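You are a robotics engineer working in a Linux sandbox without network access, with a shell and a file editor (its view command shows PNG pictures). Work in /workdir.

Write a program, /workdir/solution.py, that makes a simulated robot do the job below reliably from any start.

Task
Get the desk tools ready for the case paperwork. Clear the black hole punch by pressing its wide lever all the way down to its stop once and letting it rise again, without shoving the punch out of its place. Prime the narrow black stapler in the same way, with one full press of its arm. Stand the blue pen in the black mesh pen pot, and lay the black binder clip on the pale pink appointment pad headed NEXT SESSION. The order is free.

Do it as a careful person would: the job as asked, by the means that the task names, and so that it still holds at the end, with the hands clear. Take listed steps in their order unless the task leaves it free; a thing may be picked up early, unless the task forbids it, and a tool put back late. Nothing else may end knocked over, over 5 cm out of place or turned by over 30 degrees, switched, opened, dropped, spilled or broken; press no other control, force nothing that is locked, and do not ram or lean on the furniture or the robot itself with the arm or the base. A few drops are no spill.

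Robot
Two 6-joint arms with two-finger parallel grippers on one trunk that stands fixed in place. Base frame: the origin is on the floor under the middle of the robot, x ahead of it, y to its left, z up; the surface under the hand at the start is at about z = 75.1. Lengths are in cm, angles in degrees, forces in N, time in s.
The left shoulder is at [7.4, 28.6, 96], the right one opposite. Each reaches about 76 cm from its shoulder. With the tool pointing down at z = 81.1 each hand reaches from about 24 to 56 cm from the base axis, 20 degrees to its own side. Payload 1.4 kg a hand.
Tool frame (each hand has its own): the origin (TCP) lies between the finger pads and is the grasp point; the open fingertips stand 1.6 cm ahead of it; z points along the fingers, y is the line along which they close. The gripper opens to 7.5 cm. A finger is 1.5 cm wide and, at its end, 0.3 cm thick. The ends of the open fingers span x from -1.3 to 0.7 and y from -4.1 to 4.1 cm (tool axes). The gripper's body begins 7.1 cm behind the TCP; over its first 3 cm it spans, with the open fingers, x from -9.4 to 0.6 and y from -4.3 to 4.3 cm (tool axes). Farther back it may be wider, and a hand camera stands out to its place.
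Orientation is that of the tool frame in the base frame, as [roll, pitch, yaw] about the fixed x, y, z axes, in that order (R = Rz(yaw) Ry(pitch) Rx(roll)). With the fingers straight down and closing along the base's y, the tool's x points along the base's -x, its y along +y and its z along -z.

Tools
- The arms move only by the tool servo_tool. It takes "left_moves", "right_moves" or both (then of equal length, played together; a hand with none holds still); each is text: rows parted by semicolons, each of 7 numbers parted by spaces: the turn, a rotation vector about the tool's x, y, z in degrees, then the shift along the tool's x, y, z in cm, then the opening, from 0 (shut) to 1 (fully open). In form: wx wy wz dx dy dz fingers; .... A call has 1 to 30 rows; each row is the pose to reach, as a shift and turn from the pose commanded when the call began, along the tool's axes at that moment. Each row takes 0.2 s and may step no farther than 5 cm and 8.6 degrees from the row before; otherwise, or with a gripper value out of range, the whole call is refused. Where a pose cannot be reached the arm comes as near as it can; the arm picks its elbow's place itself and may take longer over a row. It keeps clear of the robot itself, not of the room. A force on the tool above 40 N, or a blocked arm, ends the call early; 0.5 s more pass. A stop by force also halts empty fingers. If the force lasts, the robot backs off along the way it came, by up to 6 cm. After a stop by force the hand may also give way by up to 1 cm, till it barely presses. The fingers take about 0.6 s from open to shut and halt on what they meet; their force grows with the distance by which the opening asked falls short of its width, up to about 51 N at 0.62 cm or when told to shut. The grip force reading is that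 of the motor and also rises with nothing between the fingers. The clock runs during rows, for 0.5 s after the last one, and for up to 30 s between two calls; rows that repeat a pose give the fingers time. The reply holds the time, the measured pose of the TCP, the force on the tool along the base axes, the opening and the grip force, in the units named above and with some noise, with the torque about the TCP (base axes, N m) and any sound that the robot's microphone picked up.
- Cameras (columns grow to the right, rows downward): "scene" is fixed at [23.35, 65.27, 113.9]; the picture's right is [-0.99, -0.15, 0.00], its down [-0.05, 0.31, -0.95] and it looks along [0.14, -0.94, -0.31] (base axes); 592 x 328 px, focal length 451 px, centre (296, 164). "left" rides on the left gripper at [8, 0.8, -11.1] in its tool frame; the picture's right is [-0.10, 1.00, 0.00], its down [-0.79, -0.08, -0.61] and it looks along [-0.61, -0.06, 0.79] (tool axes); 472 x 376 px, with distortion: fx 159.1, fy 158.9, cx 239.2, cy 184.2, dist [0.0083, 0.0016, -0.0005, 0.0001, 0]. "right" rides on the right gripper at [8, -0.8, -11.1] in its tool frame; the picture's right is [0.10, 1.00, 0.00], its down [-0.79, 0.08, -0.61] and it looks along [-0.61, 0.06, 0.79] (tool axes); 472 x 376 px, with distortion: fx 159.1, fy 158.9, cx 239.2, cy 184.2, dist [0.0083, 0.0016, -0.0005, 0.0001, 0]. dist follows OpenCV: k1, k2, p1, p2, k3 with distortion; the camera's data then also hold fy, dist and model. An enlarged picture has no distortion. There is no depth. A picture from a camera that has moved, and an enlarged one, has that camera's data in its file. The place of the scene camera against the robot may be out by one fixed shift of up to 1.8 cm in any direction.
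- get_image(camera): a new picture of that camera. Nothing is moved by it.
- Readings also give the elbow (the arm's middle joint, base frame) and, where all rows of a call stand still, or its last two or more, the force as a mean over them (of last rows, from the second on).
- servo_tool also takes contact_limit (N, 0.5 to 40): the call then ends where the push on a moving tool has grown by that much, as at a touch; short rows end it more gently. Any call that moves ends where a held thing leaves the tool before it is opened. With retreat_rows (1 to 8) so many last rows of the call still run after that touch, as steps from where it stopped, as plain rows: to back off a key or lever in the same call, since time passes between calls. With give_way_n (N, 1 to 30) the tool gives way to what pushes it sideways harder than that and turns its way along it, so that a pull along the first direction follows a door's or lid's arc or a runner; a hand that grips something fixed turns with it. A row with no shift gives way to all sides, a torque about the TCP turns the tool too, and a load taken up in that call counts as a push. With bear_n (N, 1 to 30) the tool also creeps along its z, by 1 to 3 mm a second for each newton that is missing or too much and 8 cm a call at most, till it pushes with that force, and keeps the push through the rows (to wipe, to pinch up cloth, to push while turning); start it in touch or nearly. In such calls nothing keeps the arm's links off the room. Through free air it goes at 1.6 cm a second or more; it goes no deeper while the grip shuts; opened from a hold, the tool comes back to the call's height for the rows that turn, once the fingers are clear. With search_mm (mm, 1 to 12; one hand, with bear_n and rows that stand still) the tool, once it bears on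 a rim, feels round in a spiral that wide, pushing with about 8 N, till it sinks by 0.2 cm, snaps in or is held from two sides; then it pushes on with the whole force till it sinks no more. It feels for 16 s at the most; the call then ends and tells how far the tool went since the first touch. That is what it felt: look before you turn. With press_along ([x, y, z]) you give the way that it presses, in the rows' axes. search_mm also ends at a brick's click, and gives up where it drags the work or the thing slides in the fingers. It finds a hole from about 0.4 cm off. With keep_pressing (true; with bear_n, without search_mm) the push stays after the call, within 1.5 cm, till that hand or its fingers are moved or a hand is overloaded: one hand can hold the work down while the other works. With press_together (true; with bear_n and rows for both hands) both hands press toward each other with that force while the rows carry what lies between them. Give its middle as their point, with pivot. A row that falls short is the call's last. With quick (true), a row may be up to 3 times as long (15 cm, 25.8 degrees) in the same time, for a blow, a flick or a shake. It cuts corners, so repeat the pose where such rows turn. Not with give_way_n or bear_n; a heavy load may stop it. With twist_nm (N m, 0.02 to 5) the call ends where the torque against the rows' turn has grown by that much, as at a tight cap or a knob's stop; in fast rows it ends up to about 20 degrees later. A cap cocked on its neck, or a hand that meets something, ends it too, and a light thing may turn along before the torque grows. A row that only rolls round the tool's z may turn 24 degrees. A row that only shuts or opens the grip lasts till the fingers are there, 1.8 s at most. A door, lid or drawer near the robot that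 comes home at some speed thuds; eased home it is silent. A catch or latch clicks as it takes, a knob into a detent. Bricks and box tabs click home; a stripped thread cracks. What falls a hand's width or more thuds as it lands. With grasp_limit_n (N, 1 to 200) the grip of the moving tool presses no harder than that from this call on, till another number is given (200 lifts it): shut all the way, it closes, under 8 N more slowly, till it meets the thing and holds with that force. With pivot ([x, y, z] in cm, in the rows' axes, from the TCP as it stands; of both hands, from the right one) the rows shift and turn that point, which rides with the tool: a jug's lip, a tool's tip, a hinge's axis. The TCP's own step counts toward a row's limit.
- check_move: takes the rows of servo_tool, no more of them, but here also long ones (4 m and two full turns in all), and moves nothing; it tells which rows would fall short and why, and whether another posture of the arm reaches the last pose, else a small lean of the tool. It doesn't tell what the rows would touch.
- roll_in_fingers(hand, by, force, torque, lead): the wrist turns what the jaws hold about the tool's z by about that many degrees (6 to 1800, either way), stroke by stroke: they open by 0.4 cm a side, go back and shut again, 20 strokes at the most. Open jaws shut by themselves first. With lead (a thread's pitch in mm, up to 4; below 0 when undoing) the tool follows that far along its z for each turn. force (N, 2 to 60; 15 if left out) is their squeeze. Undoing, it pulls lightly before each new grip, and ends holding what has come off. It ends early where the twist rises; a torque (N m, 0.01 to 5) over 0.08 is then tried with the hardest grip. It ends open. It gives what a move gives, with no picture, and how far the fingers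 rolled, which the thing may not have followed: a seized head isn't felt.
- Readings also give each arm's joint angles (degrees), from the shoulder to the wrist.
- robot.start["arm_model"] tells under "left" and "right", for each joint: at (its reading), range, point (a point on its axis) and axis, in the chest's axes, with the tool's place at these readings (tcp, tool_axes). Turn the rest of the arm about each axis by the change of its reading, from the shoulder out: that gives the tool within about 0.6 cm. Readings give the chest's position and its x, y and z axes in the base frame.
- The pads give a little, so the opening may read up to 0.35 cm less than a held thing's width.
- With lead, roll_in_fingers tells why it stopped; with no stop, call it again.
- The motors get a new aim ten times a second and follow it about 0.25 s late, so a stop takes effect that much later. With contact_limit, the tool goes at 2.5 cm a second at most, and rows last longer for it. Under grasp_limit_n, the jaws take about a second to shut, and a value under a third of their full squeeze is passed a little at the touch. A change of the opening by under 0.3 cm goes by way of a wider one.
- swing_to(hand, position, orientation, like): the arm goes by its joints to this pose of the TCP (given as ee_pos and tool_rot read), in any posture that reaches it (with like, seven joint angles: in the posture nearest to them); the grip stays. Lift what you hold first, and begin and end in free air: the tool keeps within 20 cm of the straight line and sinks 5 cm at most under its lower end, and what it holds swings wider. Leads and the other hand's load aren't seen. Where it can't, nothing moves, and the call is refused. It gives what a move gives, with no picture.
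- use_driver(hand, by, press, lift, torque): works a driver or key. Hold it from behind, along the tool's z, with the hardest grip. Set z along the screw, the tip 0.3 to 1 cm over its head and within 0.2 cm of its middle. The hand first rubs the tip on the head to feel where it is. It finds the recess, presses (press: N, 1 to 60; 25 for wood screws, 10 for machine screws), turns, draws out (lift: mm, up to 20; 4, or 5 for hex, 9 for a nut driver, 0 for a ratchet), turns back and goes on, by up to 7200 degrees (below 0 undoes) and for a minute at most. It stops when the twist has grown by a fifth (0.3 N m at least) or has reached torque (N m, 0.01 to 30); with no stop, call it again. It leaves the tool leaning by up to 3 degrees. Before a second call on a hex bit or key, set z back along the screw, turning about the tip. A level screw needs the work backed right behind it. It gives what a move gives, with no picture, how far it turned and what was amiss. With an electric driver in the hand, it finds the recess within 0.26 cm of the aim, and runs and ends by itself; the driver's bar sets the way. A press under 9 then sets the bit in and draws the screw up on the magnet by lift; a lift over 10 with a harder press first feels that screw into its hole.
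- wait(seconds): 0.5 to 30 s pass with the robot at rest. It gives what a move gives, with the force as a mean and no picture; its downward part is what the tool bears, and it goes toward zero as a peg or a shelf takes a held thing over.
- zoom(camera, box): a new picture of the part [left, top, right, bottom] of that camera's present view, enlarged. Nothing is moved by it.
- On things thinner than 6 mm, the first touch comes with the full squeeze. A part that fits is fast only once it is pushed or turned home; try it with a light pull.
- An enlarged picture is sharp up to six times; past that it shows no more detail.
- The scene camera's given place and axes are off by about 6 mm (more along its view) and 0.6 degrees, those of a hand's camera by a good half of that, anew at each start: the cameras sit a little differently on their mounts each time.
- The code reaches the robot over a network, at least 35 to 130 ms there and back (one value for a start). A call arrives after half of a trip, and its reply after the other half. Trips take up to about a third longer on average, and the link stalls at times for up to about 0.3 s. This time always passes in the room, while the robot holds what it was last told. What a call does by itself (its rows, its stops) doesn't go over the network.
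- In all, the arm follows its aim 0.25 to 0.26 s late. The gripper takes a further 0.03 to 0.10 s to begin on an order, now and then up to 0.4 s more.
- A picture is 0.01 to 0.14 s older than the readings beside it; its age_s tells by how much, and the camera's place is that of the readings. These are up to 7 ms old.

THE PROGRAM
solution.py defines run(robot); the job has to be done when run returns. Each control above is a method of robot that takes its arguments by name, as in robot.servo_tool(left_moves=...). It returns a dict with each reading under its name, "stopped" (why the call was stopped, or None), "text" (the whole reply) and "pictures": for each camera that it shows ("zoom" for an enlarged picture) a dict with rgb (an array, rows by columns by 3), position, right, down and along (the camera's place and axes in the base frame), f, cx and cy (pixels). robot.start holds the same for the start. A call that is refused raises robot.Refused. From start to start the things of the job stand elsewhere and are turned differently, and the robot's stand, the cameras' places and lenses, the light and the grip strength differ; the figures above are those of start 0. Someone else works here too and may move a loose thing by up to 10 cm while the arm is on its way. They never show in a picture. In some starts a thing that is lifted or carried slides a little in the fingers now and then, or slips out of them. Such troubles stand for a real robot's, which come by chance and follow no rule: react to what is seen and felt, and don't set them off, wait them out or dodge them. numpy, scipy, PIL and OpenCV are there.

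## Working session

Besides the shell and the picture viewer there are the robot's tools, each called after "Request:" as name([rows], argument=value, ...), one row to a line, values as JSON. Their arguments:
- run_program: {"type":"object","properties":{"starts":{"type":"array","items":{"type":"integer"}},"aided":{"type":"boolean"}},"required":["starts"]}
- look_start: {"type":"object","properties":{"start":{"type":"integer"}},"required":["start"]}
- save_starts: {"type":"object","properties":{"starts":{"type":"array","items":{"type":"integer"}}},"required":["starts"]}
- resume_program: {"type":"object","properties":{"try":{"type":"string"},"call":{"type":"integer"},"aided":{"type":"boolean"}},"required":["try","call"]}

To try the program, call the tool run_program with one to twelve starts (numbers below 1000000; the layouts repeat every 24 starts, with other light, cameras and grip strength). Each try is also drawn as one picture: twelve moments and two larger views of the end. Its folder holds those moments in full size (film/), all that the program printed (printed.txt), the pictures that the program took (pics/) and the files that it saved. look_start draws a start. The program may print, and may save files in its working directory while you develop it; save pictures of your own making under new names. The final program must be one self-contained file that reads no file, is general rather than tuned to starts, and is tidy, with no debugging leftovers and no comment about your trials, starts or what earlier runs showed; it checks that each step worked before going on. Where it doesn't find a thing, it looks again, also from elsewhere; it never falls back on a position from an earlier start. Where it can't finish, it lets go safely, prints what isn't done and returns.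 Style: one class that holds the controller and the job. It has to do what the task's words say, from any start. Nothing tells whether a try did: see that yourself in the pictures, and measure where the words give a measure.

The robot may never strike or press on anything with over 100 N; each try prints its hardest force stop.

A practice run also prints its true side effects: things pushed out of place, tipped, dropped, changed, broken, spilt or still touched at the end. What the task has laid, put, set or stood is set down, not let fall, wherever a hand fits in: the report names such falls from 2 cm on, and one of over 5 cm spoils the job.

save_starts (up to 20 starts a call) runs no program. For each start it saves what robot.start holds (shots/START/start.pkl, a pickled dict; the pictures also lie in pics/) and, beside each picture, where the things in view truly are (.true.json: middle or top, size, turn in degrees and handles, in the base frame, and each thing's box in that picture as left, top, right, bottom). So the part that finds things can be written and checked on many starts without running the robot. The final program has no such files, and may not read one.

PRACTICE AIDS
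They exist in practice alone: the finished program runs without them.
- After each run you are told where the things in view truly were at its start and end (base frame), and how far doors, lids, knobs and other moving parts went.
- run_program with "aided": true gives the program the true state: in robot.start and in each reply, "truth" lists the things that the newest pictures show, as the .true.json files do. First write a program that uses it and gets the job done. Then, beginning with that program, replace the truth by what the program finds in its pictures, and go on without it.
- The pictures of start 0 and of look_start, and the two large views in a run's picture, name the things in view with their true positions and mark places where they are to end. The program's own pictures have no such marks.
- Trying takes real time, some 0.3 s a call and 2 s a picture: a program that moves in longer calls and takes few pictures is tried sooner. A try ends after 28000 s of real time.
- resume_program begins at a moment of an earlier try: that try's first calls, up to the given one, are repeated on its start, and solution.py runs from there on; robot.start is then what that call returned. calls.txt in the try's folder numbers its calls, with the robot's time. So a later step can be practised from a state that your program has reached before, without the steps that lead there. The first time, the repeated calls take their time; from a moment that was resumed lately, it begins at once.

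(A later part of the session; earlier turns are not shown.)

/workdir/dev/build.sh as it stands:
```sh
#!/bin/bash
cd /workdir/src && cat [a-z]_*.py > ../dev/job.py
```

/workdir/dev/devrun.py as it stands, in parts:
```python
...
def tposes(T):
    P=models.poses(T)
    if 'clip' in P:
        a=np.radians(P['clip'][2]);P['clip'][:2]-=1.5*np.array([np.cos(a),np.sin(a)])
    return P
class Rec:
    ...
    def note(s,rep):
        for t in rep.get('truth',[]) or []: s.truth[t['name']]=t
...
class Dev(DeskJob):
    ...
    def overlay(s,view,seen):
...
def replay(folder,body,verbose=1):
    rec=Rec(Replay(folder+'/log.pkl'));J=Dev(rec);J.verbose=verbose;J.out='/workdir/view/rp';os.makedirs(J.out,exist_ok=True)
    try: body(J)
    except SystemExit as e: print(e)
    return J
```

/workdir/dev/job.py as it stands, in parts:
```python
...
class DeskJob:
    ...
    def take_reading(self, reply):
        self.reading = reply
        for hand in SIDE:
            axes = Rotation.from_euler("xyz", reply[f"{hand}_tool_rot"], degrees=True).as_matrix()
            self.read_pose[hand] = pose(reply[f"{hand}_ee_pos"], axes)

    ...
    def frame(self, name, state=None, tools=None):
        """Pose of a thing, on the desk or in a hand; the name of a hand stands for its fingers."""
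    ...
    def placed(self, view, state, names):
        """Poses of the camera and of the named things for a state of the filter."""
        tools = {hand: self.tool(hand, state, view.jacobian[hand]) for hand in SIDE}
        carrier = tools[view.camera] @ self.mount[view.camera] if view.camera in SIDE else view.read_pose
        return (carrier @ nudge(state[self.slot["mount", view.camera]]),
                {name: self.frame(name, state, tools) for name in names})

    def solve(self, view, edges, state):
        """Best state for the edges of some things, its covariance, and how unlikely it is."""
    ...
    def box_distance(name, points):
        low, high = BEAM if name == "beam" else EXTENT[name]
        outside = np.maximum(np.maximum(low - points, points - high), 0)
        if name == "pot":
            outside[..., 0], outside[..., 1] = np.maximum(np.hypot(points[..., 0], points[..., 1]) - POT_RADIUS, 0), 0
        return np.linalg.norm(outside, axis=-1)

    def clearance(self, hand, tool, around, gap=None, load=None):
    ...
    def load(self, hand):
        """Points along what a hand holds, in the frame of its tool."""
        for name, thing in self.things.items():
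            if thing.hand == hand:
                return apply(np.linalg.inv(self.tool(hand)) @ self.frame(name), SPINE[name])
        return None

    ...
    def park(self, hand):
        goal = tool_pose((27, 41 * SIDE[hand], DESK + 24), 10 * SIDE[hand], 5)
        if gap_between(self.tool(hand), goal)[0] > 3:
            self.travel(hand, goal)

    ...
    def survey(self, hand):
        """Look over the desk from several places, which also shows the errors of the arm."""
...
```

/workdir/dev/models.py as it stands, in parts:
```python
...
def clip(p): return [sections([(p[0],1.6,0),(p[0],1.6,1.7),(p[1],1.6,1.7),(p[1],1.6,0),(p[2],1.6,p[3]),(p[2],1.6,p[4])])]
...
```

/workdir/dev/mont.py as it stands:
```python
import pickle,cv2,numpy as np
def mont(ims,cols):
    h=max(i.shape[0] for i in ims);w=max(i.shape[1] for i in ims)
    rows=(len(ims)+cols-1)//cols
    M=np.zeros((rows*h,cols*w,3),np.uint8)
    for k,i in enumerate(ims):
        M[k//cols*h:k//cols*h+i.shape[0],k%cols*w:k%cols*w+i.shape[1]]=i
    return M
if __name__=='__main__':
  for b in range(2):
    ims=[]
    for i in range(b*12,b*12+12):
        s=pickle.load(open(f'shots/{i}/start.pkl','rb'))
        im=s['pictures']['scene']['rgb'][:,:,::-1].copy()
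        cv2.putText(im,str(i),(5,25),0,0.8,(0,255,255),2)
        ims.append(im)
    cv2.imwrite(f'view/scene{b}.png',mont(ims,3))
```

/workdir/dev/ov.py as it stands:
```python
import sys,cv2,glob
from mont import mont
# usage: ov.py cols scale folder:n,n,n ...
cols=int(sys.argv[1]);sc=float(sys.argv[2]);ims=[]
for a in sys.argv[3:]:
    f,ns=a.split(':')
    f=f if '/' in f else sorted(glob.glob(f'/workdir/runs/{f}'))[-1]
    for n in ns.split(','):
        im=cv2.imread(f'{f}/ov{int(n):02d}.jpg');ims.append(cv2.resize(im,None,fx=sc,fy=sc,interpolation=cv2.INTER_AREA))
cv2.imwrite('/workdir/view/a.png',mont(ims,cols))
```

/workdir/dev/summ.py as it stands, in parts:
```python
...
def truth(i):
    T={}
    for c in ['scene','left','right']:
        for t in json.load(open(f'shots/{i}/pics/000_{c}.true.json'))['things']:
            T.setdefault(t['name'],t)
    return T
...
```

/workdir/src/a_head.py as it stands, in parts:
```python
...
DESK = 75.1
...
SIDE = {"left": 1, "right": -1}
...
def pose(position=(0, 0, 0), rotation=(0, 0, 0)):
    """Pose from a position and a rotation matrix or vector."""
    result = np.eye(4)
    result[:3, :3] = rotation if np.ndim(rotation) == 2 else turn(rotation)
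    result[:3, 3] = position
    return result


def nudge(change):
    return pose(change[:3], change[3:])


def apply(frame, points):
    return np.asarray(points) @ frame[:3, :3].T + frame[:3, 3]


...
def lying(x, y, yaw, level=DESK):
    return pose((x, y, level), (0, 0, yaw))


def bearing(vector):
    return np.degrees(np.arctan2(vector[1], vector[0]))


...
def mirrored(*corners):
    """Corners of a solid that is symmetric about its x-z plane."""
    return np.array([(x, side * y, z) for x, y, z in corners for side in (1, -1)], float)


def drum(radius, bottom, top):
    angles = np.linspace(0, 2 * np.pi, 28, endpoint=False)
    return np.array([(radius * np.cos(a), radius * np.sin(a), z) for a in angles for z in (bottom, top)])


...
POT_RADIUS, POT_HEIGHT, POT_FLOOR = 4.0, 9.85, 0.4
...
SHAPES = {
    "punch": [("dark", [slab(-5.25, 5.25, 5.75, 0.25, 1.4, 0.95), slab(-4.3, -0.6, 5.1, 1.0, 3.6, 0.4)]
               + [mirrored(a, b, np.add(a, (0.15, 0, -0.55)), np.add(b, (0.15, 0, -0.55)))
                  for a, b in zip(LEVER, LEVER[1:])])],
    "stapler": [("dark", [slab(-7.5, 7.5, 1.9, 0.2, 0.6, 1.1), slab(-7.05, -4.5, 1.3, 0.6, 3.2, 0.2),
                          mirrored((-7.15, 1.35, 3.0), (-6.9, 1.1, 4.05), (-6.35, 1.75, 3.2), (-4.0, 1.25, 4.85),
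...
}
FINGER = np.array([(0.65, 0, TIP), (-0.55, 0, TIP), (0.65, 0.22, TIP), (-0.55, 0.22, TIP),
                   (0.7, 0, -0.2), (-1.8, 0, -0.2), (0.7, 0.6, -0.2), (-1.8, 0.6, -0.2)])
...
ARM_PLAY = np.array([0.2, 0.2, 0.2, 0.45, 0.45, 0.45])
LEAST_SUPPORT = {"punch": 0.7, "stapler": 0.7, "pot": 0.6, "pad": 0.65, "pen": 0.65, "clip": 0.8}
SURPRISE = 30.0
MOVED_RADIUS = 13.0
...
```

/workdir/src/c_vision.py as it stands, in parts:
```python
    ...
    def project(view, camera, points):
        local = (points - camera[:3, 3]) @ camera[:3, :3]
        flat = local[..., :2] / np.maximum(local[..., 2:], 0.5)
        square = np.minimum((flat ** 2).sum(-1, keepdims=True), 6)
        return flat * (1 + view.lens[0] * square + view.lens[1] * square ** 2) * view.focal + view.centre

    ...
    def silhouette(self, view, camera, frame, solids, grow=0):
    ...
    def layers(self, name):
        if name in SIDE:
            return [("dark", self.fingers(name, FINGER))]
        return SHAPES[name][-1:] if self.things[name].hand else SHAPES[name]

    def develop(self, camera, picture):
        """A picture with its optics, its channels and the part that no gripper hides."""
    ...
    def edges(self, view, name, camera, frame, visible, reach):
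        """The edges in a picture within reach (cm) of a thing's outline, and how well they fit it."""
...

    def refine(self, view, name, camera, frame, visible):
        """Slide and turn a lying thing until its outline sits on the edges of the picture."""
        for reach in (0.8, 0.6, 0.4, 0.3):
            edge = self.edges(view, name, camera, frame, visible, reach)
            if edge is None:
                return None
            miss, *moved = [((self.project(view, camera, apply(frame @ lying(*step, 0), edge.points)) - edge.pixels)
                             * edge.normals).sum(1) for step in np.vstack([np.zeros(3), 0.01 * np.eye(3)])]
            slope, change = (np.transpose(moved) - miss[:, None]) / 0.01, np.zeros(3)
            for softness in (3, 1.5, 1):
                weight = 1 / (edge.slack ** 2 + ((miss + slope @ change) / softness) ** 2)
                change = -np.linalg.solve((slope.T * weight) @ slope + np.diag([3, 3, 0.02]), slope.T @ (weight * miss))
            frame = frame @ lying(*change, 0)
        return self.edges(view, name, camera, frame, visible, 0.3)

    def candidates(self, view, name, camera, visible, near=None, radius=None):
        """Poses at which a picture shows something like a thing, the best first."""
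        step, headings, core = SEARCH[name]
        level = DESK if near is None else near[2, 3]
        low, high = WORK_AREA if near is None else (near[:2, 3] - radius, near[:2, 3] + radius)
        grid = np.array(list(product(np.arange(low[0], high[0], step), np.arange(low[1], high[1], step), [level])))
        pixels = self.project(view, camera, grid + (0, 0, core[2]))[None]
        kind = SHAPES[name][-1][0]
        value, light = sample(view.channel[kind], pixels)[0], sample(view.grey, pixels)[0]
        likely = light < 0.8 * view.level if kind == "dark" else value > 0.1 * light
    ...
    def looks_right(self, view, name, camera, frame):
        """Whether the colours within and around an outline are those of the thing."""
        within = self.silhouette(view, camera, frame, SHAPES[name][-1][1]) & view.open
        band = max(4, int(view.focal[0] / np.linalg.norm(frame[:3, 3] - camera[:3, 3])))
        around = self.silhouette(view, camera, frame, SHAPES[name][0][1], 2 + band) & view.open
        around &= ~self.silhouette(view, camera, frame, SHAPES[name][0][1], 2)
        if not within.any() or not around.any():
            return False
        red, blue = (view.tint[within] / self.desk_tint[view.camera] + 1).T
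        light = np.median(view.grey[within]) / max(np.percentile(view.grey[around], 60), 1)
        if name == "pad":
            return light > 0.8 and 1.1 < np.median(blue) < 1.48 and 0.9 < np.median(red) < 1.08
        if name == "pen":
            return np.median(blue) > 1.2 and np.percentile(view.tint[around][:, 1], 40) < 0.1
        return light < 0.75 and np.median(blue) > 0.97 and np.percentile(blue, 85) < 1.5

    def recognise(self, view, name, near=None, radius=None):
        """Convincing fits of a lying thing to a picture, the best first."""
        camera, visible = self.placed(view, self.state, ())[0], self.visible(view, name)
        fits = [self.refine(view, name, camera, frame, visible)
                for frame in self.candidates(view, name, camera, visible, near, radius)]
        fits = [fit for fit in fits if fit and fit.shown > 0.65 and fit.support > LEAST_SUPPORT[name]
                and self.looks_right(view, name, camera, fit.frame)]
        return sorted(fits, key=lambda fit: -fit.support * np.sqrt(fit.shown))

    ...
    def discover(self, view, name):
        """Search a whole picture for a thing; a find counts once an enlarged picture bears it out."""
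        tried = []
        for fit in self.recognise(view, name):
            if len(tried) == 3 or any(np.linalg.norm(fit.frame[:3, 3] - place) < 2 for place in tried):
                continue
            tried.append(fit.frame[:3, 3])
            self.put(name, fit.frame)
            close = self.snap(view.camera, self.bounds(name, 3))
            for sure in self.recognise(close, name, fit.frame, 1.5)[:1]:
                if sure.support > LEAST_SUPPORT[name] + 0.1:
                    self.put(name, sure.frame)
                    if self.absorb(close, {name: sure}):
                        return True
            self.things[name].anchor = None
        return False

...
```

```bash
cd /workdir; cat runs/008_start0/log.txt
```

```text
  pic0 c1 left f530: left(x) 0.28
  pic1 c2 left f159: 
  pic2 c3 left f581: punch 0.98 [-1.8 1.1 3]
  pic3 c13 left f530: left(x) 0.17
  pic4 c14 left f159: punch 0.98 [-1.7 0.9 2]
  pic5 c22 left f525: left(x) 0.18
  pic6 c23 left f159: punch 0.96 [-1.7 0.7 1]
  pic7 c30 left f523: left 0.99
  pic8 c31 left f159: punch 0.94 [-0.7 0.6 1]
  pic9 c39 right f508: right(x) 0.47
  pic10 c40 right f159: punch 0.95 [-0.4 0.5 1]
  pic11 c41 right f472: stapler 1.00 [-0.0 0.4 2]
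  pic12 c42 right f637: pad 1.00 [0.5 1.3 2]
  pic13 c47 right f508: right 0.99
  pic14 c48 right f159: punch 0.94 [0.0 0.8 1] | stapler 1.00 [0.2 0.4 2] | pad 0.81 [0.5 1.4 2]
  pic15 c50 right f637: pen 0.79 [-0.1 1.5 2]
  pic16 c53 right f159: punch 0.96 [0.1 0.7 1] | pad 0.98 [0.5 1.1 1]
  pic17 c56 right f159: punch 0.94 [0.2 0.7 1] | stapler 0.99 [0.2 0.4 1] | pad 1.00 [0.5 1.1 1] | pen 0.91 [0.1 1.1 1]
  pic18 c58 right f391: punch 0.90 [0.1 0.8 1] | pad 1.00 [0.6 0.9 1]
True
   c59 t51.0 right n3 at [36.3  -7.79 93.33] read [36.69, -8.57, 93.06] F [-0.7, -1.2, 0.4] gap 0.0 
   c60 t54.0 right n12 at [36.74 -7.75 85.22] read [36.99, -8.57, 84.97] F [0.1, 0.6, 1.8] gap 0.0 
   c61 t55.0 right n2 at [36.52 -7.79 84.86] read [36.76, -8.62, 84.62] F [0.1, -0.3, 0.9] gap 0.0 
  pic19 c62 right f275: punch 0.89 [0.0 0.8 1] | pad 1.00 [0.6 0.8 1]
True
   c63 t56.1 right n2 at [36.32 -7.96 84.6 ] read [36.59, -8.85, 84.31] F [1.2, 1.2, 0.8] gap 0.0 
   c64 t57.0 right n2 at [36.24 -7.92 84.49] read [36.51, -8.81, 84.2] F [-1.2, -0.7, -0.5] gap 0.0 
   c65 t58.0 right n2 at [36.25 -7.91 84.51] read [36.52, -8.8, 84.22] F [1.7, 1.5, -1.4] gap 0.0 
   c66 t59.0 right n2 at [36.31 -7.86 84.79] read [36.58, -8.74, 84.49] F [1.7, 0.6, -1.5] gap 0.0 
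0.4 [ 0.15  0.11 -0.05] F [2.9, 3.1, -0.4] [2.57, 1.97, 0.14] lever -0.0 [41.2, -13.1, 78.5] rot [179.8, 8.5, -143.8]  None
0.8 [ 0.14  0.11 -0.26] F [1.2, 2.3, 0.1] [1.28, 1.37, 0.8] lever -0.0 [41.2, -13.1, 78.5] rot [179.8, 8.7, -143.8]  None
1.2 [ 0.12  0.1  -0.48] F [1.5, 2.4, 1.3] [1.47, 1.6, 2.14] lever 0.1 [41.2, -13.1, 78.5] rot [179.7, 8.9, -143.8]  None
1.6 [ 0.1   0.14 -0.58] F [1.8, 1.2, 3.0] [1.82, 1.55, 3.52] lever 0.7 [41.2, -13.1, 78.5] rot [179.6, 8.9, -143.8]  None
2.0 [ 0.01  0.26 -0.66] F [1.5, 0.4, 4.6] [1.07, 0.57, 4.01] lever 1.3 [41.2, -13.1, 78.5] rot [179.6, 9.0, -143.8]  None
2.4 [-0.08  0.35 -0.82] F [1.4, 0.6, 3.6] [0.64, -0.12, 5.65] lever 2.7 [41.2, -13.1, 78.5] rot [179.5, 9.1, -143.8]  None
2.8 [-0.12  0.36 -0.92] F [-1.3, -0.6, 5.9] [0.21, -1.59, 6.15] lever 3.2 [41.2, -13.1, 78.5] rot [179.5, 9.2, -143.8]  None
3.2 [-0.18  0.42 -1.1 ] F [-0.4, -1.5, 5.9] [-0.26, -1.59, 6.43] lever 4.7 [41.2, -13.1, 78.5] rot [179.5, 9.2, -143.8]  None
3.6 [-0.25  0.5  -1.35] F [-0.2, -1.7, 7.7] [-0.36, -1.08, 7.3] lever 6.7 [41.2, -13.1, 78.5] rot [179.5, 9.4, -143.8]  None
4.0 [-0.32  0.58 -1.59] F [-0.1, -1.3, 7.9] [-0.2, -1.76, 8.92] lever 8.4 [41.2, -13.1, 78.5] rot [179.5, 9.4, -143.7]  None
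4.4 [-0.34  0.62 -1.77] F [-1.2, -1.8, 8.7] [-1.54, -1.81, 9.31] lever 9.7 [41.2, -13.1, 78.5] rot [179.5, 9.4, -143.7]  None
4.8 [-0.39  0.66 -2.03] F [-1.4, -1.2, 11.2] [-0.53, -1.05, 9.94] lever 11.6 [41.2, -13.1, 78.5] rot [179.4, 9.5, -143.7]  None
5.2 [-0.42  0.7  -2.28] F [-0.6, -1.4, 11.7] [-1.2, -0.98, 11.47] lever 13.5 [41.2, -13.1, 78.5] rot [179.3, 9.5, -143.8]  None
5.6 [-0.46  0.76 -2.51] F [-1.3, -1.5, 12.4] [-1.78, -1.84, 12.72] lever 15.2 [41.2, -13.1, 78.5] rot [179.2, 9.4, -143.8]  None
6.0 [-0.47  0.76 -2.66] F [-1.5, -0.6, 13.8] [-2.5, -2.11, 14.2] lever 16.0 [41.2, -13.1, 78.5] rot [179.1, 9.4, -143.8]  None
6.4 [-0.46  0.76 -2.68] F [-0.3, -0.1, 17.0] [-0.61, -0.73, 16.75] lever 16.0 [41.2, -13.1, 78.5] rot [179.1, 9.4, -143.8]  None
6.8 [-0.46  0.77 -2.7 ] F [-1.3, -2.4, 18.3] [-1.24, -1.34, 19.05] lever 16.0 [41.2, -13.1, 78.5] rot [179.1, 9.4, -143.8]  None
7.2 [-0.41  0.73 -2.7 ] F [-1.9, -0.9, 21.0] [-1.85, -1.68, 21.11] lever 16.0 [41.2, -13.1, 78.5] rot [179.1, 9.4, -143.8]  None
7.6 [-0.43  0.76 -2.72] F [-2.3, -2.5, 23.6] [-1.73, -1.96, 23.11] lever 16.0 [41.2, -13.1, 78.5] rot [179.1, 9.4, -143.8]  None
8.0 [-0.38  0.71 -2.73] F [-3.1, -2.0, 24.5] [-2.22, -1.64, 24.87] lever 16.0 [41.2, -13.0, 78.5] rot [179.1, 9.4, -143.9]  None
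8.4 [-0.37  0.71 -2.75] F [-3.6, -1.6, 27.5] [-3.02, -2.46, 27.16] lever 16.0 [41.2, -13.0, 78.5] rot [179.1, 9.5, -143.9]  None
8.8 [-0.39  0.74 -2.77] F [-4.5, -2.8, 29.9] [-3.81, -2.63, 29.17] lever 16.0 [41.3, -13.0, 78.5] rot [179.1, 9.5, -143.9]  None
clock: 90.5
left_ee_pos: [26.92, 40.6, 98.97]
left_tool_rot: [-179.4, 5.4, -167.9]
left_ft_force: [0.7, 0.9, 0.8]
left_mean force: [1.63, 0.28, 0.13]
left_ft_torque: [0.02, -0.01, 0.02]
left_finger_gap: 7.5
left_grip_force: 0.0
left_joint angles: [-25.6, -3.6, 0.0, 105.2, 73.3, 88.2, -13.4]
left_elbow: [6.29, 30.11, 122.28]
right_ee_pos: [36.16, -8.01, 81.72]
right_tool_rot: [179.1, 9.5, -143.9]
right_ft_force: [-4.5, -2.8, 29.9]
right_mean force: [-3.81, -2.63, 29.17]
right_ft_torque: [-0.12, 0.16, 0.02]
right_finger_gap: 0.0
right_grip_force: 39.4
right_joint angles: [35.7, 31.4, 0.0, 101.8, 37.3, 89.1, -0.4]
right_elbow: [18.79, -20.79, 118.5]
right joints allow a turn about the tool's z of: [120.0, -120.0]
chest position: [-0.04, 0.01, 96.01]
chest axes: [[1.0, 0.0, 0.0005], [0.0, 1.0, 0.0], [-0.0005, 0.0, 1.0]]
   c111 t95.2 right n20 at [35.78 -7.57 86.67] read [36.05, -8.4, 86.4] F [0.1, 0.0, -1.8] gap 0.0 
  pic20 c113 right f377: 
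False
   c114 t100.2 right n3 at [ 28.52 -16.23  91.91] read [28.69, -16.87, 91.78] F [-0.4, 1.0, -1.9] gap 0.0 
   c115 t103.2 right n12 at [ 28.57 -16.54  83.76] read [28.63, -17.21, 83.65] F [0.4, 0.0, 1.6] gap 0.0 
   c116 t104.2 right n2 at [ 28.44 -16.7   83.38] read [28.49, -17.38, 83.28] F [-0.9, 0.9, 1.8] gap 0.0 
   c117 t105.1 right n2 at [ 28.39 -16.61  83.42] read [28.44, -17.29, 83.32] F [-0.5, -0.7, 0.8] gap 0.0 
  pic21 c118 right f247: stapler 0.94 [0.2 0.6 1] | pad 0.86 [0.8 0.8 1]
True
   c119 t106.2 right n2 at [ 28.1  -16.52  83.38] read [28.42, -16.96, 83.01] F [-1.2, -1.5, 0.2] gap 0.0 
   c120 t107.2 right n2 at [ 28.27 -16.3   83.39] read [28.59, -16.75, 83.02] F [-2.9, -1.9, -0.1] gap 0.0 
0.4 [ 0.18  0.16 -0.22] F [-0.8, -0.7, 1.7] [-1.0, -1.42, 1.17] lever -0.0 [21.4, -23.8, 77.5] rot [-179.7, 8.5, -148.7]  None
0.8 [ 0.39  0.31 -0.47] F [0.1, -0.3, 2.4] [0.45, -0.32, 2.94] lever 0.1 [21.4, -23.8, 77.5] rot [-179.7, 8.8, -148.7]  None
1.2 [ 0.46  0.35 -0.75] F [0.0, 0.0, 2.7] [0.23, -0.41, 3.62] lever 1.7 [21.4, -23.8, 77.5] rot [-179.7, 9.2, -148.7]  None
1.6 [ 0.52  0.38 -1.07] F [0.5, -0.6, 3.9] [-0.01, -0.38, 4.53] lever 3.4 [21.4, -23.8, 77.5] rot [-179.8, 9.1, -148.8]  None
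2.0 [ 0.57  0.47 -1.4 ] F [-0.1, -0.9, 3.8] [0.08, -0.26, 4.94] lever 5.2 [21.4, -23.8, 77.5] rot [-179.8, 9.1, -148.7]  None
2.4 [ 0.61  0.51 -1.73] F [0.2, -0.6, 5.3] [-0.44, -1.09, 4.67] lever 7.0 [21.4, -23.8, 77.5] rot [-179.8, 9.0, -148.7]  None
2.8 [ 0.67  0.58 -2.11] F [-1.3, -1.3, 5.9] [-1.07, -2.02, 5.6] lever 9.0 [21.4, -23.8, 77.5] rot [-179.7, 8.9, -148.7]  None
3.2 [ 0.69  0.57 -2.13] F [-0.6, -2.3, 9.2] [-1.3, -1.23, 9.84] lever 9.0 [21.4, -23.8, 77.5] rot [-179.7, 8.9, -148.7]  None
3.6 [ 0.69  0.58 -2.16] F [-4.3, -3.2, 12.5] [-3.72, -2.85, 12.98] lever 9.0 [21.4, -23.8, 77.5] rot [-179.7, 8.9, -148.7]  None
4.0 [ 0.7   0.6  -2.17] F [-4.6, -3.4, 15.4] [-3.7, -2.82, 15.91] lever 9.0 [21.4, -23.8, 77.5] rot [-179.7, 8.9, -148.7]  None
4.4 [ 0.71  0.61 -2.2 ] F [-4.6, -3.6, 20.3] [-4.93, -3.56, 21.13] lever 9.0 [21.4, -23.8, 77.5] rot [-179.7, 8.8, -148.7]  None
4.8 [ 0.73  0.61 -2.23] F [-5.1, -3.0, 23.6] [-5.42, -3.83, 24.96] lever 9.0 [21.5, -23.8, 77.5] rot [-179.6, 8.7, -148.7]  None
5.2 [ 0.71  0.58 -2.3 ] F [-5.5, -3.8, 26.9] [-5.41, -3.82, 27.05] lever 9.0 [21.5, -23.8, 77.5] rot [-179.6, 8.5, -148.7]  None
5.6 [ 0.64  0.53 -2.5 ] F [-4.8, -3.1, 29.2] [-5.0, -3.89, 29.79] lever 9.0 [21.5, -23.8, 77.5] rot [-179.6, 8.1, -148.6]  None
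6.0 [ 0.65  0.54 -2.52] F [-4.8, -4.0, 33.9] [-6.13, -4.16, 33.67] lever 9.0 [21.5, -23.8, 77.5] rot [-179.5, 8.1, -148.6]  None
clock: 128.7
left_ee_pos: [26.89, 40.59, 98.96]
left_tool_rot: [-179.4, 5.4, -167.9]
left_ft_force: [0.3, 0.3, 0.4]
left_mean force: [0.96, 0.22, 0.34]
left_ft_torque: [0.04, 0.04, 0.03]
left_finger_gap: 7.5
left_grip_force: 0.0
left_joint angles: [-25.7, -3.7, 0.0, 105.2, 73.3, 88.2, -13.5]
left_elbow: [6.29, 30.11, 122.28]
right_ee_pos: [29.22, -16.23, 80.51]
right_tool_rot: [-179.5, 8.1, -148.6]
right_ft_force: [-4.8, -4.0, 33.9]
right_mean force: [-6.13, -4.16, 33.67]
right_ft_torque: [-0.01, -0.02, 0.01]
right_finger_gap: 0.0
right_grip_force: 39.1
right_joint angles: [31.0, 15.3, 0.0, 129.5, 27.1, 90.4, -0.3]
right_elbow: [13.71, -25.39, 121.5]
right joints allow a turn about the tool's z of: [120.0, -120.0]
chest position: [-0.04, 0.02, 96.01]
chest axes: [[1.0, 0.0, 0.0004], [0.0, 1.0, -0.0001], [-0.0004, 0.0001, 1.0]]
   c151 t133.4 right n20 at [ 28.76 -15.93  84.94] read [29.04, -16.4, 84.62] F [-0.2, 0.0, -2.1] gap 0.0 
left arm [-0.2   0.18 -0.25 -0.53  0.57 -1.68  0.61 -0.11  0.03] mount [ 0.2   0.09  0.76  0.08 -0.23 -0.07]
right arm [ 0.53 -0.45  0.38 -1.87 -0.06  0.74 -0.53 -0.11  0.18] mount [-0.08  0.16 -0.18 -0.17 -0.09 -0.  ]
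cpu 17.458442627 calls 151
```

```bash
cd /workdir/dev; cat > t6.py <<'EOF'
from devrun import *
import exp1
orig=Dev.recognise
def rec(s,view,name,near=None,radius=None):
    r=orig(s,view,name,near,radius)
    if near is not None and radius<2:
        camera, visible = s.placed(view, s.state, ())[0], s.visible(view, name)
        C=s.candidates(view, name, camera, visible, near, radius)
        fits=[s.refine(view,name,camera,f,visible) for f in C]
        P=tposes(list(s.robot.truth.values()))
        print('   zoom',name,'off',near[:2,3]-P[name][:2],'f',view.focal[0].round(),'level',round(float(view.level)),[(round(f.support,2),round(f.shown,2),s.looks_right(view,name,camera,f.frame)) for f in fits if f][:3],len(C))
        s.overlay(view,[name])
    return r
Dev.recognise=rec
def body(J): J.survey('left');J.park('left');J.survey('right')
replay('../runs/008_start0',body)
EOF
OMP_NUM_THREADS=1 python3 t6.py
```

```text
  pic0 c1 left f530: left(x) 0.28
  pic1 c2 left f159: 
   zoom punch off [-1.02  0.69] f 581.0 level 149 [(np.float64(0.93), np.float64(0.7), np.True_), (np.float64(0.66), np.float64(0.66), np.True_), (np.float64(0.64), np.float64(0.63), np.True_)] 3
  pic3 c3 left f581: punch 0.98 [-1.8 1.1 3]
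   zoom stapler off [-1.38 -0.46] f 447.0 level 140 [(np.float64(0.51), np.float64(1.0), np.True_), (np.float64(0.46), np.float64(1.0), np.True_), (np.float64(0.51), np.float64(1.0), np.True_)] 4
   zoom pot off [-3.15  1.78] f 637.0 level 147 [(np.float64(0.45), np.float64(1.0), np.True_)] 1
   zoom pad off [-23.03 -21.79] f 615.0 level 104 [(np.float64(0.7), np.float64(0.74), np.True_)] 1
   zoom pen off [-2.98  1.2 ] f 637.0 level 164 [(np.float64(0.61), np.float64(1.0), np.True_), (np.float64(0.51), np.float64(1.0), np.True_)] 2
   zoom pen off [-0.7   3.08] f 637.0 level 166 [(np.float64(0.42), np.float64(0.98), np.True_), (np.float64(0.52), np.float64(1.0), np.True_), (np.float64(0.38), np.float64(1.0), np.True_)] 3
   zoom clip off [-1.89 -0.07] f 559.0 level 142 [(np.float64(0.75), np.float64(1.0), np.True_), (np.float64(0.79), np.float64(1.0), np.True_), (np.float64(0.32), np.float64(1.0), np.True_)] 3
   zoom clip off [  2.05 -14.47] f 640.0 level 159 [(np.float64(0.78), np.float64(1.0), np.True_), (np.float64(0.74), np.float64(1.0), np.True_), (np.float64(0.39), np.float64(1.0), np.True_)] 3
   zoom clip off [  4.85 -11.15] f 640.0 level 151 [(np.float64(0.38), np.float64(1.0), np.True_), (np.float64(0.65), np.float64(1.0), np.True_), (np.float64(0.4), np.float64(1.0), np.True_)] 3
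  pic12 c13 left f530: left(x) 0.17
  pic13 c14 left f159: punch 0.98 [-1.7 0.9 2]
   zoom stapler off [-2.01 -0.64] f 637.0 level 156 [(np.float64(0.54), np.float64(1.0), np.True_), (np.float64(0.41), np.float64(0.84), np.True_), (np.float64(0.46), np.float64(1.0), np.True_)] 7
   zoom pot off [-2.34  1.72] f 637.0 level 156 [(np.float64(0.61), np.float64(0.81), np.True_)] 1
   zoom pad off [17.76 34.1 ] f 620.0 level 153 [(np.float64(0.7), np.float64(1.0), np.True_)] 1
   zoom pen off [-2.27  1.21] f 638.0 level 165 [(np.float64(0.49), np.float64(1.0), np.True_), (np.float64(0.17), np.float64(1.0), np.True_)] 2
   zoom clip off [-2.36 -0.28] f 639.0 level 163 [(np.float64(0.63), np.float64(1.0), np.True_), (np.float64(0.87), np.float64(1.0), np.True_), (np.float64(0.42), np.float64(1.0), np.True_)] 3
   zoom clip off [ 30.66 -25.51] f 637.0 level 148 [(np.float64(0.51), np.float64(1.0), np.False_), (np.float64(0.44), np.float64(1.0), np.False_), (np.float64(0.58), np.float64(1.0), np.False_)] 3
  pic20 c22 left f525: left(x) 0.18
  pic21 c23 left f159: punch 0.96 [-1.7 0.7 1]
   zoom stapler off [-2.01 -0.15] f 494.0 level 151 [(np.float64(0.42), np.float64(1.0), np.True_), (np.float64(0.42), np.float64(0.98), np.True_), (np.float64(0.19), np.float64(1.0), np.True_)] 5
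   zoom pot off [-2.17  1.04] f 637.0 level 151 [(np.float64(0.48), np.float64(0.86), np.True_)] 1
   zoom pen off [-1.81  0.85] f 638.0 level 150 [(np.float64(0.66), np.float64(1.0), np.True_), (np.float64(0.51), np.float64(1.0), np.True_)] 2
   zoom pen off [1.19 3.11] f 639.0 level 152 [(np.float64(0.66), np.float64(1.0), np.True_), (np.float64(0.53), np.float64(1.0), np.True_), (np.float64(0.4), np.float64(1.0), np.True_)] 4
   zoom clip off [-2.08  0.25] f 638.0 level 154 [(np.float64(0.83), np.float64(1.0), np.True_), (np.float64(0.7), np.float64(1.0), np.True_), (np.float64(0.39), np.float64(1.0), np.True_)] 3
  pic27 c30 left f523: left 0.99
  pic28 c31 left f159: punch 0.94 [-0.7 0.6 1]
   zoom pot off [-1.37  0.61] f 637.0 level 170 [(np.float64(0.47), np.float64(1.0), np.True_)] 1
   zoom pad off [25.04 24.85] f 637.0 level 166 [(np.float64(0.62), np.float64(1.0), np.True_), (np.float64(0.38), np.float64(0.97), np.True_), (np.float64(0.34), np.float64(1.0), np.True_)] 3
   zoom pen off [-1.31  0.28] f 637.0 level 171 [(np.float64(0.54), np.float64(1.0), np.True_), (np.float64(0.48), np.float64(1.0), np.True_)] 2
   zoom pen off [1.4  2.29] f 638.0 level 168 [(np.float64(0.49), np.float64(1.0), np.True_), (np.float64(0.48), np.float64(1.0), np.True_), (np.float64(0.37), np.float64(0.94), np.True_)] 4
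   zoom pen off [3.  3.5] f 638.0 level 169 [(np.float64(0.47), np.float64(0.99), np.True_), (np.float64(0.42), np.float64(1.0), np.True_)] 2
   zoom clip off [  5.4  -11.36] f 624.0 level 161 [(np.float64(0.46), np.float64(1.0), np.True_), (np.float64(0.8), np.float64(0.82), np.True_), (np.float64(0.4), np.float64(1.0), np.True_)] 3
  pic35 c39 right f508: right(x) 0.47
  pic36 c40 right f159: punch 0.95 [-0.4 0.5 1]
   zoom stapler off [-0.26  0.21] f 472.0 level 166 [(np.float64(0.98), np.float64(0.81), np.True_), (np.float64(0.55), np.float64(0.76), np.True_)] 2
  pic38 c41 right f472: stapler 1.00 [-0.0 0.4 2]
   zoom pad off [-0.12  1.56] f 637.0 level 147 [(np.float64(1.0), np.float64(0.9), np.True_), (np.float64(0.21), np.float64(0.86), np.True_), (np.float64(0.52), np.float64(0.81), np.True_)] 3
  pic40 c42 right f637: pad 1.00 [0.5 1.3 2]
   zoom pen off [-0.1  1.6] f 638.0 level 159 [(np.float64(0.7), np.float64(1.0), np.True_), (np.float64(0.52), np.float64(1.0), np.True_), (np.float64(0.52), np.float64(0.97), np.True_)] 3
   zoom pen off [2.77 3.93] f 638.0 level 175 [(np.float64(0.61), np.float64(1.0), np.True_), (np.float64(0.27), np.float64(1.0), np.True_), (np.float64(0.33), np.float64(1.0), np.True_)] 3
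   zoom clip off [ 62.66 -15.8 ] f 637.0 level 152 [(np.float64(0.52), np.float64(1.0), np.True_), (np.float64(0.46), np.float64(1.0), np.True_), (np.float64(0.47), np.float64(1.0), np.True_)] 3
  pic44 c47 right f508: right 0.99
  pic45 c48 right f159: punch 0.94 [0.0 0.8 1] | stapler 1.00 [0.2 0.4 2] | pad 0.81 [0.5 1.4 2]
   zoom pot off [0.24 1.86] f 637.0 level 165 [(np.float64(0.55), np.float64(1.0), np.True_)] 1
   zoom pen off [0.46 2.08] f 637.0 level 168 [(np.float64(0.76), np.float64(0.96), np.True_), (np.float64(0.59), np.float64(0.99), np.True_), (np.float64(0.71), np.float64(0.89), np.True_)] 3
  pic48 c50 right f637: pen 0.79 [-0.1 1.5 2]
   zoom clip off [-0.07  0.13] f 642.0 level 160 [(np.float64(0.76), np.float64(1.0), np.True_), (np.float64(0.7), np.float64(1.0), np.True_), (np.float64(0.43), np.float64(1.0), np.True_)] 3
  pic50 c53 right f159: punch 0.96 [0.1 0.7 1] | pad 0.98 [0.5 1.1 1]
   zoom pot off [0.21 1.24] f 637.0 level 165 [(np.float64(0.6), np.float64(1.0), np.True_)] 1
  pic52 c56 right f159: punch 0.94 [0.2 0.7 1] | stapler 0.99 [0.2 0.4 1] | pad 1.00 [0.5 1.1 1] | pen 0.91 [0.1 1.1 1]
```

```bash
cd /workdir/dev; python3 ov.py 4 0.5 /workdir/view/rp:5,7,9,10,16,18,47,49
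```

```text
(no output)
```

View /workdir/view/a.png

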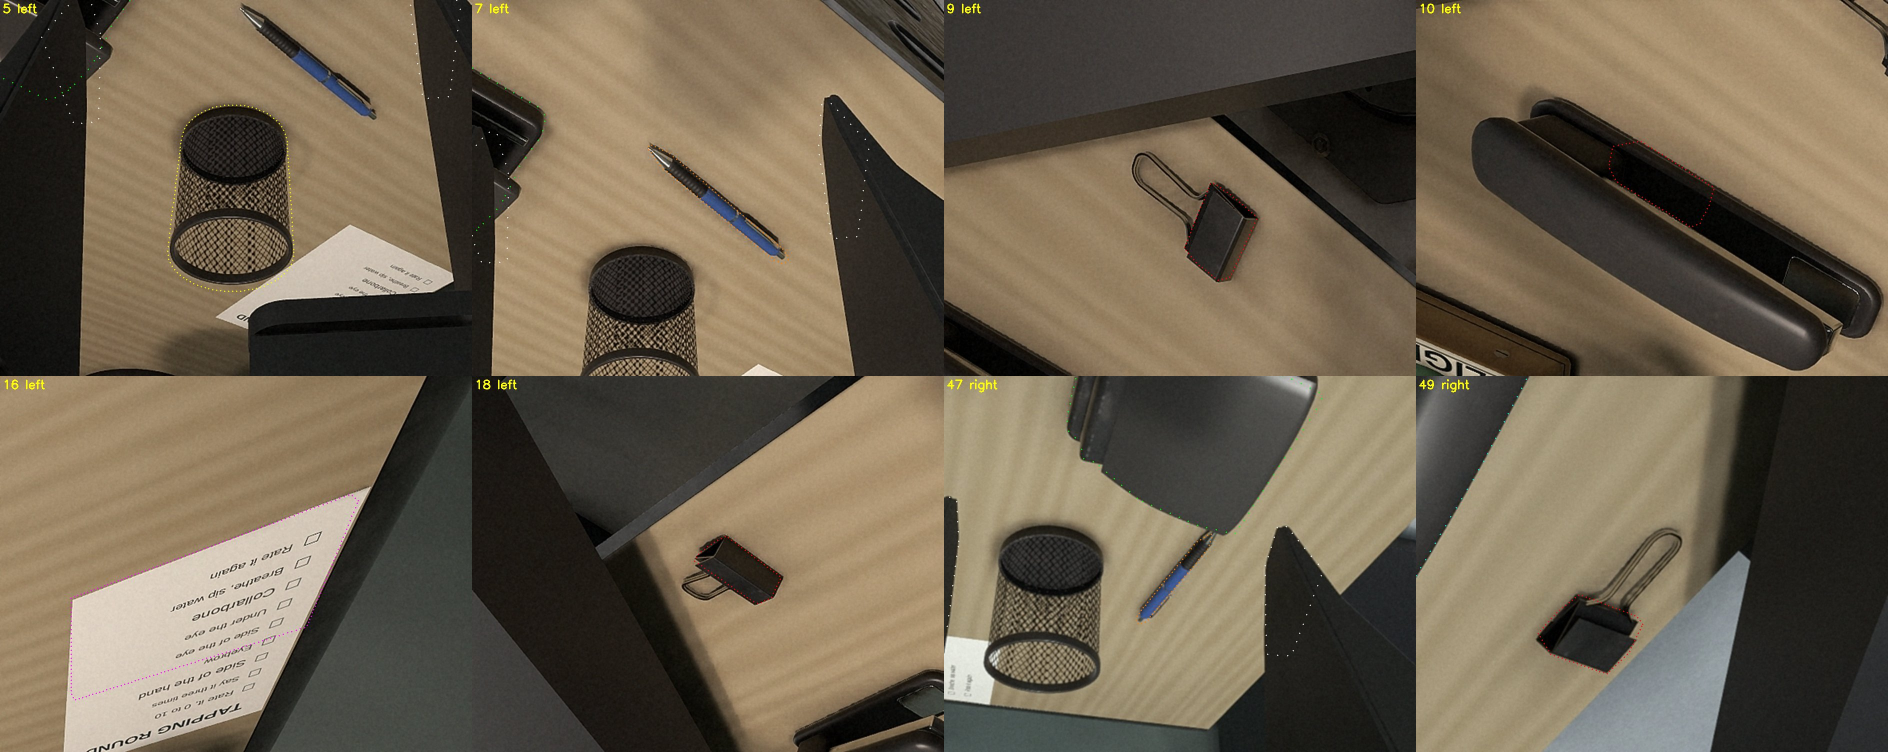

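```bash
cd /workdir; python3 - <<'EOF'
s=open('src/c_vision.py').read()
old=s[s.index('    def refine(self'):s.index('    def candidates')]
new='''    def refine(self, view, name, camera, frame, visible):
        """Slide and turn a lying thing until its outline sits on the edges of the picture. A little
        lift and tilt stand in for the camera's error; the pose returned lies flat again."""
        change = np.zeros(6)
        for reach in (0.8, 0.6, 0.4, 0.3):
            edge = self.edges(view, name, camera, frame @ nudge(change), visible, reach)
            if edge is None:
                return None
            miss, *moved = [((self.project(view, camera, apply(frame @ nudge(change + step), edge.points)) - edge.pixels)
                             * edge.normals).sum(1) for step in np.vstack([np.zeros(6), 0.01 * np.eye(6)])]
            slope, step = (np.transpose(moved) - miss[:, None]) / 0.01, np.zeros(6)
            for softness in (3, 1.5, 1):
                weight = min(1, 30 / len(miss)) / (edge.slack ** 2 + ((miss + slope @ step) / softness) ** 2)
                step = -np.linalg.solve((slope.T * weight) @ slope + np.diag(FIT_SPREAD ** -2),
                                        slope.T @ (weight * miss) + change / FIT_SPREAD ** 2)
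            change = np.clip(change + step, -2.5 * FIT_SPREAD, 2.5 * FIT_SPREAD)
        edge = self.edges(view, name, camera, frame @ nudge(change), visible, 0.3)
        if edge:
            ray = edge.frame[:3, 3] - camera[:3, 3]
            place = camera[:3, 3] + ray * (frame[2, 3] - camera[2, 3]) / ray[2]
            edge.floating, edge.frame = edge.frame, pose(place, (0, 0, bearing(edge.frame[:3, 0])))
        return edge

'''
s=s.replace(old,new)
s=s.replace('''        return SHAPES[name][-1:] if self.things[name].hand else SHAPES[name]
''','''        if name == "pot":
            return [("dark", POT_RINGS)]
        return SHAPES[name][-1:] if self.things[name].hand else SHAPES[name]
''')
s=s.replace('''and self.looks_right(view, name, camera, fit.frame)]''','''and self.looks_right(view, name, camera, fit.floating)]''')
s=s.replace('''        return light < 0.75 and np.median(blue) > 0.97 and np.percentile(blue, 85) < 1.5
''','''        return (light < 0.75 and np.median(blue) > 0.97 and np.percentile(blue, 85) < 1.5
                and (name != "clip" or band < 8 or self.wires(view, camera, frame, band) > 0.12))

    def wires(self, view, camera, frame, scale):
        """How much of the place of the clip's handles is filled by thin lines."""
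        place = self.silhouette(view, camera, frame, CLIP_WIRES)
        shown = place & view.open & ~self.silhouette(view, camera, frame, SHAPES["clip"][0][1], 2)
        ground = cv2.medianBlur(view.grey.clip(0, 255).astype(np.uint8), scale // 2 * 2 + 1)
        return ((abs(view.grey - ground) > 0.14 * ground + 3) & shown).sum() / max(shown.sum(), 0.5 * place.sum(), 1)
''')
s=s.replace('''            for sure in self.recognise(close, name, fit.frame, 1.5)[:1]:
                if sure.support > LEAST_SUPPORT[name] + 0.1:
''','''            for sure in self.recognise(close, name, fit.frame, 1.5)[:1]:
                if sure.support > SURE_SUPPORT[name]:
''')
open('src/c_vision.py','w').write(s)
s=open('src/a_head.py').read()
s=s.replace('''FINGER = np.array([(0.65''','''POT_RINGS = [drum(POT_RADIUS, POT_HEIGHT - 0.6, POT_HEIGHT), drum(POT_RADIUS, 0, 0.8)]
CLIP_WIRES = [mirrored((1.5, 0.8, 0.4), (1.5, 0.8, 1.1), (4.2, 0.6, 0.4), (4.2, 0.6, 1.1))]
FINGER = np.array([(0.65''',1)
s=s.replace('''SURPRISE = 30.0''','''SURE_SUPPORT = {"punch": 0.8, "stapler": 0.8, "pot": 0.75, "pad": 0.85, "pen": 0.7, "clip": 0.7}
FIT_SPREAD = np.array([2.0, 2.0, 0.8, 2.5, 2.5, 20.0])
SURPRISE = 30.0''')
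s=s.replace('"pen": 0.65, "clip": 0.8}','"pen": 0.65, "clip": 0.7}')
open('src/a_head.py','w').write(s)
EOF
dev/build.sh; cd dev; cat > t7.py <<'EOF'
# offline: test recognise on every zoom picture of a log, with the job state of the replayed run
import sys
from devrun import *
start,calls=pickle.load(open(sys.argv[1]+'/log.pkl','rb'))
rec=Rec(SimpleNamespace(start=start,Refused=Exception));J=Dev(rec);J.out='/workdir/view/rp'
for h in SIDE: J.develop(h,start['pictures'][h])
for i,(n,k,rep) in enumerate(calls[:60]):
    rec.note(rep)
    if n=='servo_tool': J.take_reading(rep)
    if n=='zoom':
        v=J.develop(k['camera'],rep['pictures']['zoom']);cam=J.placed(v,J.state,())[0]
        P=tposes(list(rec.truth.values()))
        ray=cam[:3,:3]@np.r_[(v.size/2-v.centre)/v.focal,1];c=cam[:3,3]+ray*(DESK+1-cam[2,3])/ray[2]
        for name in P:
            if np.linalg.norm(c[:2]-P[name][:2])<7:
                vis=J.visible(v,name);C=J.candidates(v,name,cam,vis,lying(*P[name]),4.5)
                F=sorted([f for f in (J.refine(v,name,cam,f,vis) for f in C) if f],key=lambda f:-f.support)[:3]
                print(i,name,round(v.focal[0]),[(round(float(f.support),2),round(float(f.shown),2),bool(J.looks_right(v,name,cam,f.floating)),round((bearing(f.frame[:3,0])-P[name][2]+180)%360-180))+((round(float(J.wires(v,cam,f.floating,int(v.focal[0]/np.linalg.norm(f.frame[:3,3]-cam[:3,3])))),2),) if name=='clip' else ()) for f in F])
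EOF
OMP_NUM_THREADS=1 python3 t7.py ../runs/008_start0
```

```text
2 punch 581 [(0.92, 0.69, True, 1), (0.65, 0.69, True, 92), (0.65, 0.62, True, -89)]
3 stapler 447 [(0.94, 1.0, True, 3), (0.59, 0.96, True, -179), (0.53, 1.0, True, -178)]
4 pot 637 [(0.91, 1.0, True, -149), (0.39, 0.8, True, -149)]
6 pen 637 [(0.66, 1.0, True, 1), (0.56, 1.0, True, -178), (0.39, 1.0, True, 2)]
7 pen 637 [(0.66, 1.0, True, 1), (0.56, 1.0, True, -178), (0.34, 0.93, True, -177)]
8 clip 559 [(0.96, 1.0, True, 2, 0.22), (0.89, 1.0, False, -178, 0.0), (0.46, 1.0, False, -152, 0.0)]
9 stapler 640 [(0.9, 1.0, True, 3), (0.74, 0.67, True, -178), (0.5, 0.96, True, 170)]
10 stapler 640 [(0.95, 0.83, True, 3), (0.6, 0.81, True, -177), (0.54, 0.53, True, -177)]
14 stapler 637 [(0.95, 0.93, True, 3), (0.6, 1.0, True, -176), (0.42, 0.69, True, 0)]
15 pot 637 [(0.95, 0.66, True, -151), (0.41, 0.53, True, -154)]
17 pen 638 [(0.49, 1.0, True, 2), (0.39, 1.0, True, -177), (0.29, 1.0, False, 1)]
18 clip 639 [(0.91, 1.0, True, 4, 0.18), (0.9, 1.0, False, -179, 0.0), (0.44, 1.0, True, 22, 0.1)]
21 pot 525 [(0.95, 0.82, True, -144), (0.27, 0.94, True, -158)]
23 stapler 494 [(0.75, 1.0, True, 5), (0.62, 1.0, True, -178), (0.53, 1.0, True, 5)]
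24 pot 637 [(0.92, 0.81, True, -146)]
25 pen 638 [(0.69, 1.0, True, 1), (0.57, 1.0, True, -179), (0.49, 1.0, True, -178)]
26 pen 639 [(0.68, 1.0, True, 1), (0.51, 1.0, True, -179), (0.49, 1.0, True, -178)]
27 clip 638 [(0.89, 1.0, True, 2, 0.24), (0.79, 1.0, False, 179, 0.0), (0.51, 1.0, False, -164, 0.0)]
29 pot 523 [(0.93, 1.0, True, -148), (0.29, 1.0, True, -149)]
31 pot 637 [(0.88, 1.0, True, -147), (0.32, 1.0, True, -141)]
33 pen 637 [(0.59, 1.0, True, 1), (0.5, 1.0, True, -178), (0.39, 0.98, True, -178)]
34 pen 638 [(0.58, 1.0, True, 0), (0.41, 1.0, True, -178), (0.4, 0.98, True, -178)]
35 pen 638 [(0.59, 1.0, True, 0), (0.46, 1.0, True, -178), (0.38, 0.98, True, -178)]
36 stapler 624 [(0.99, 0.52, True, 2), (0.67, 0.65, True, -177), (0.56, 0.67, True, 13)]
38 pad 508 [(1.0, 0.91, True, -179), (0.52, 0.71, True, -88), (0.49, 0.79, True, -88)]
40 stapler 472 [(1.0, 0.8, True, 1), (0.72, 0.8, True, -178), (0.7, 0.94, True, -178)]
41 pad 637 [(1.0, 0.92, True, -179), (0.53, 0.72, True, -93), (0.52, 0.81, True, -86)]
42 pen 638 [(0.7, 1.0, True, 1), (0.49, 1.0, True, 180), (0.48, 1.0, True, -180)]
43 pen 638 [(0.7, 1.0, True, 1), (0.48, 1.0, True, -180), (0.42, 1.0, True, 180)]
46 pen 508 [(0.76, 1.0, True, 0), (0.67, 1.0, True, 1), (0.65, 1.0, True, 178)]
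48 pot 637 [(0.95, 1.0, True, -153)]
49 pen 637 [(0.76, 1.0, True, 0), (0.67, 1.0, True, 1), (0.63, 1.0, True, 178)]
50 clip 642 [(0.88, 1.0, True, 2, 0.16), (0.71, 1.0, False, -180, 0.0), (0.39, 1.0, False, 144, 0.06)]
53 pot 637 [(0.92, 1.0, True, -143)]
57 punch 391 [(0.94, 1.0, True, 1), (0.49, 1.0, True, 1), (0.3, 1.0, True, -89)]
```

```bash
cd /workdir/dev; cat > t8.py <<'EOF'
import sys
from devrun import *
from mont import mont
start,calls=pickle.load(open(sys.argv[1]+'/log.pkl','rb'));name=sys.argv[2];want=[int(a) for a in sys.argv[3].split(',')]
rec=Rec(SimpleNamespace(start=start,Refused=Exception));J=Dev(rec);ims=[]
for h in SIDE: J.develop(h,start['pictures'][h])
for i,(n,k,rep) in enumerate(calls):
    rec.note(rep)
    if n=='servo_tool': J.take_reading(rep)
    if i in want:
        v=J.develop(k['camera'],rep['pictures']['zoom']);cam=J.placed(v,J.state,())[0]
        P=tposes(list(rec.truth.values()))
        vis=J.visible(v,name);C=J.candidates(v,name,cam,vis,lying(*P[name]),4.5)
        f=max([f for f in (J.refine(v,name,cam,f,vis) for f in C) if f],key=lambda f:f.support)
        S=4;im=cv2.resize(np.ascontiguousarray(v.rgb[:,:,::-1]),None,fx=S,fy=S,interpolation=cv2.INTER_CUBIC)
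        px=J.project(v,cam,apply(f.floating,f.points))
        for p,q in zip(px,f.pixels):
            cv2.circle(im,tuple(((p+0.5)*S).astype(int)),1,(0,255,0),-1);cv2.circle(im,tuple(((q+0.5)*S).astype(int)),1,(0,0,255),-1)
        lo=(px.min(0)*S-30).astype(int).clip(0);hi=(px.max(0)*S+30).astype(int)
        ims.append(im[lo[1]:hi[1],lo[0]:hi[0]])
cv2.imwrite('../view/a.png',mont(ims,len(ims)))
EOF
OMP_NUM_THREADS=1 python3 t8.py ../runs/008_start0 pen 6,17,33
```

```text
(no output)
```

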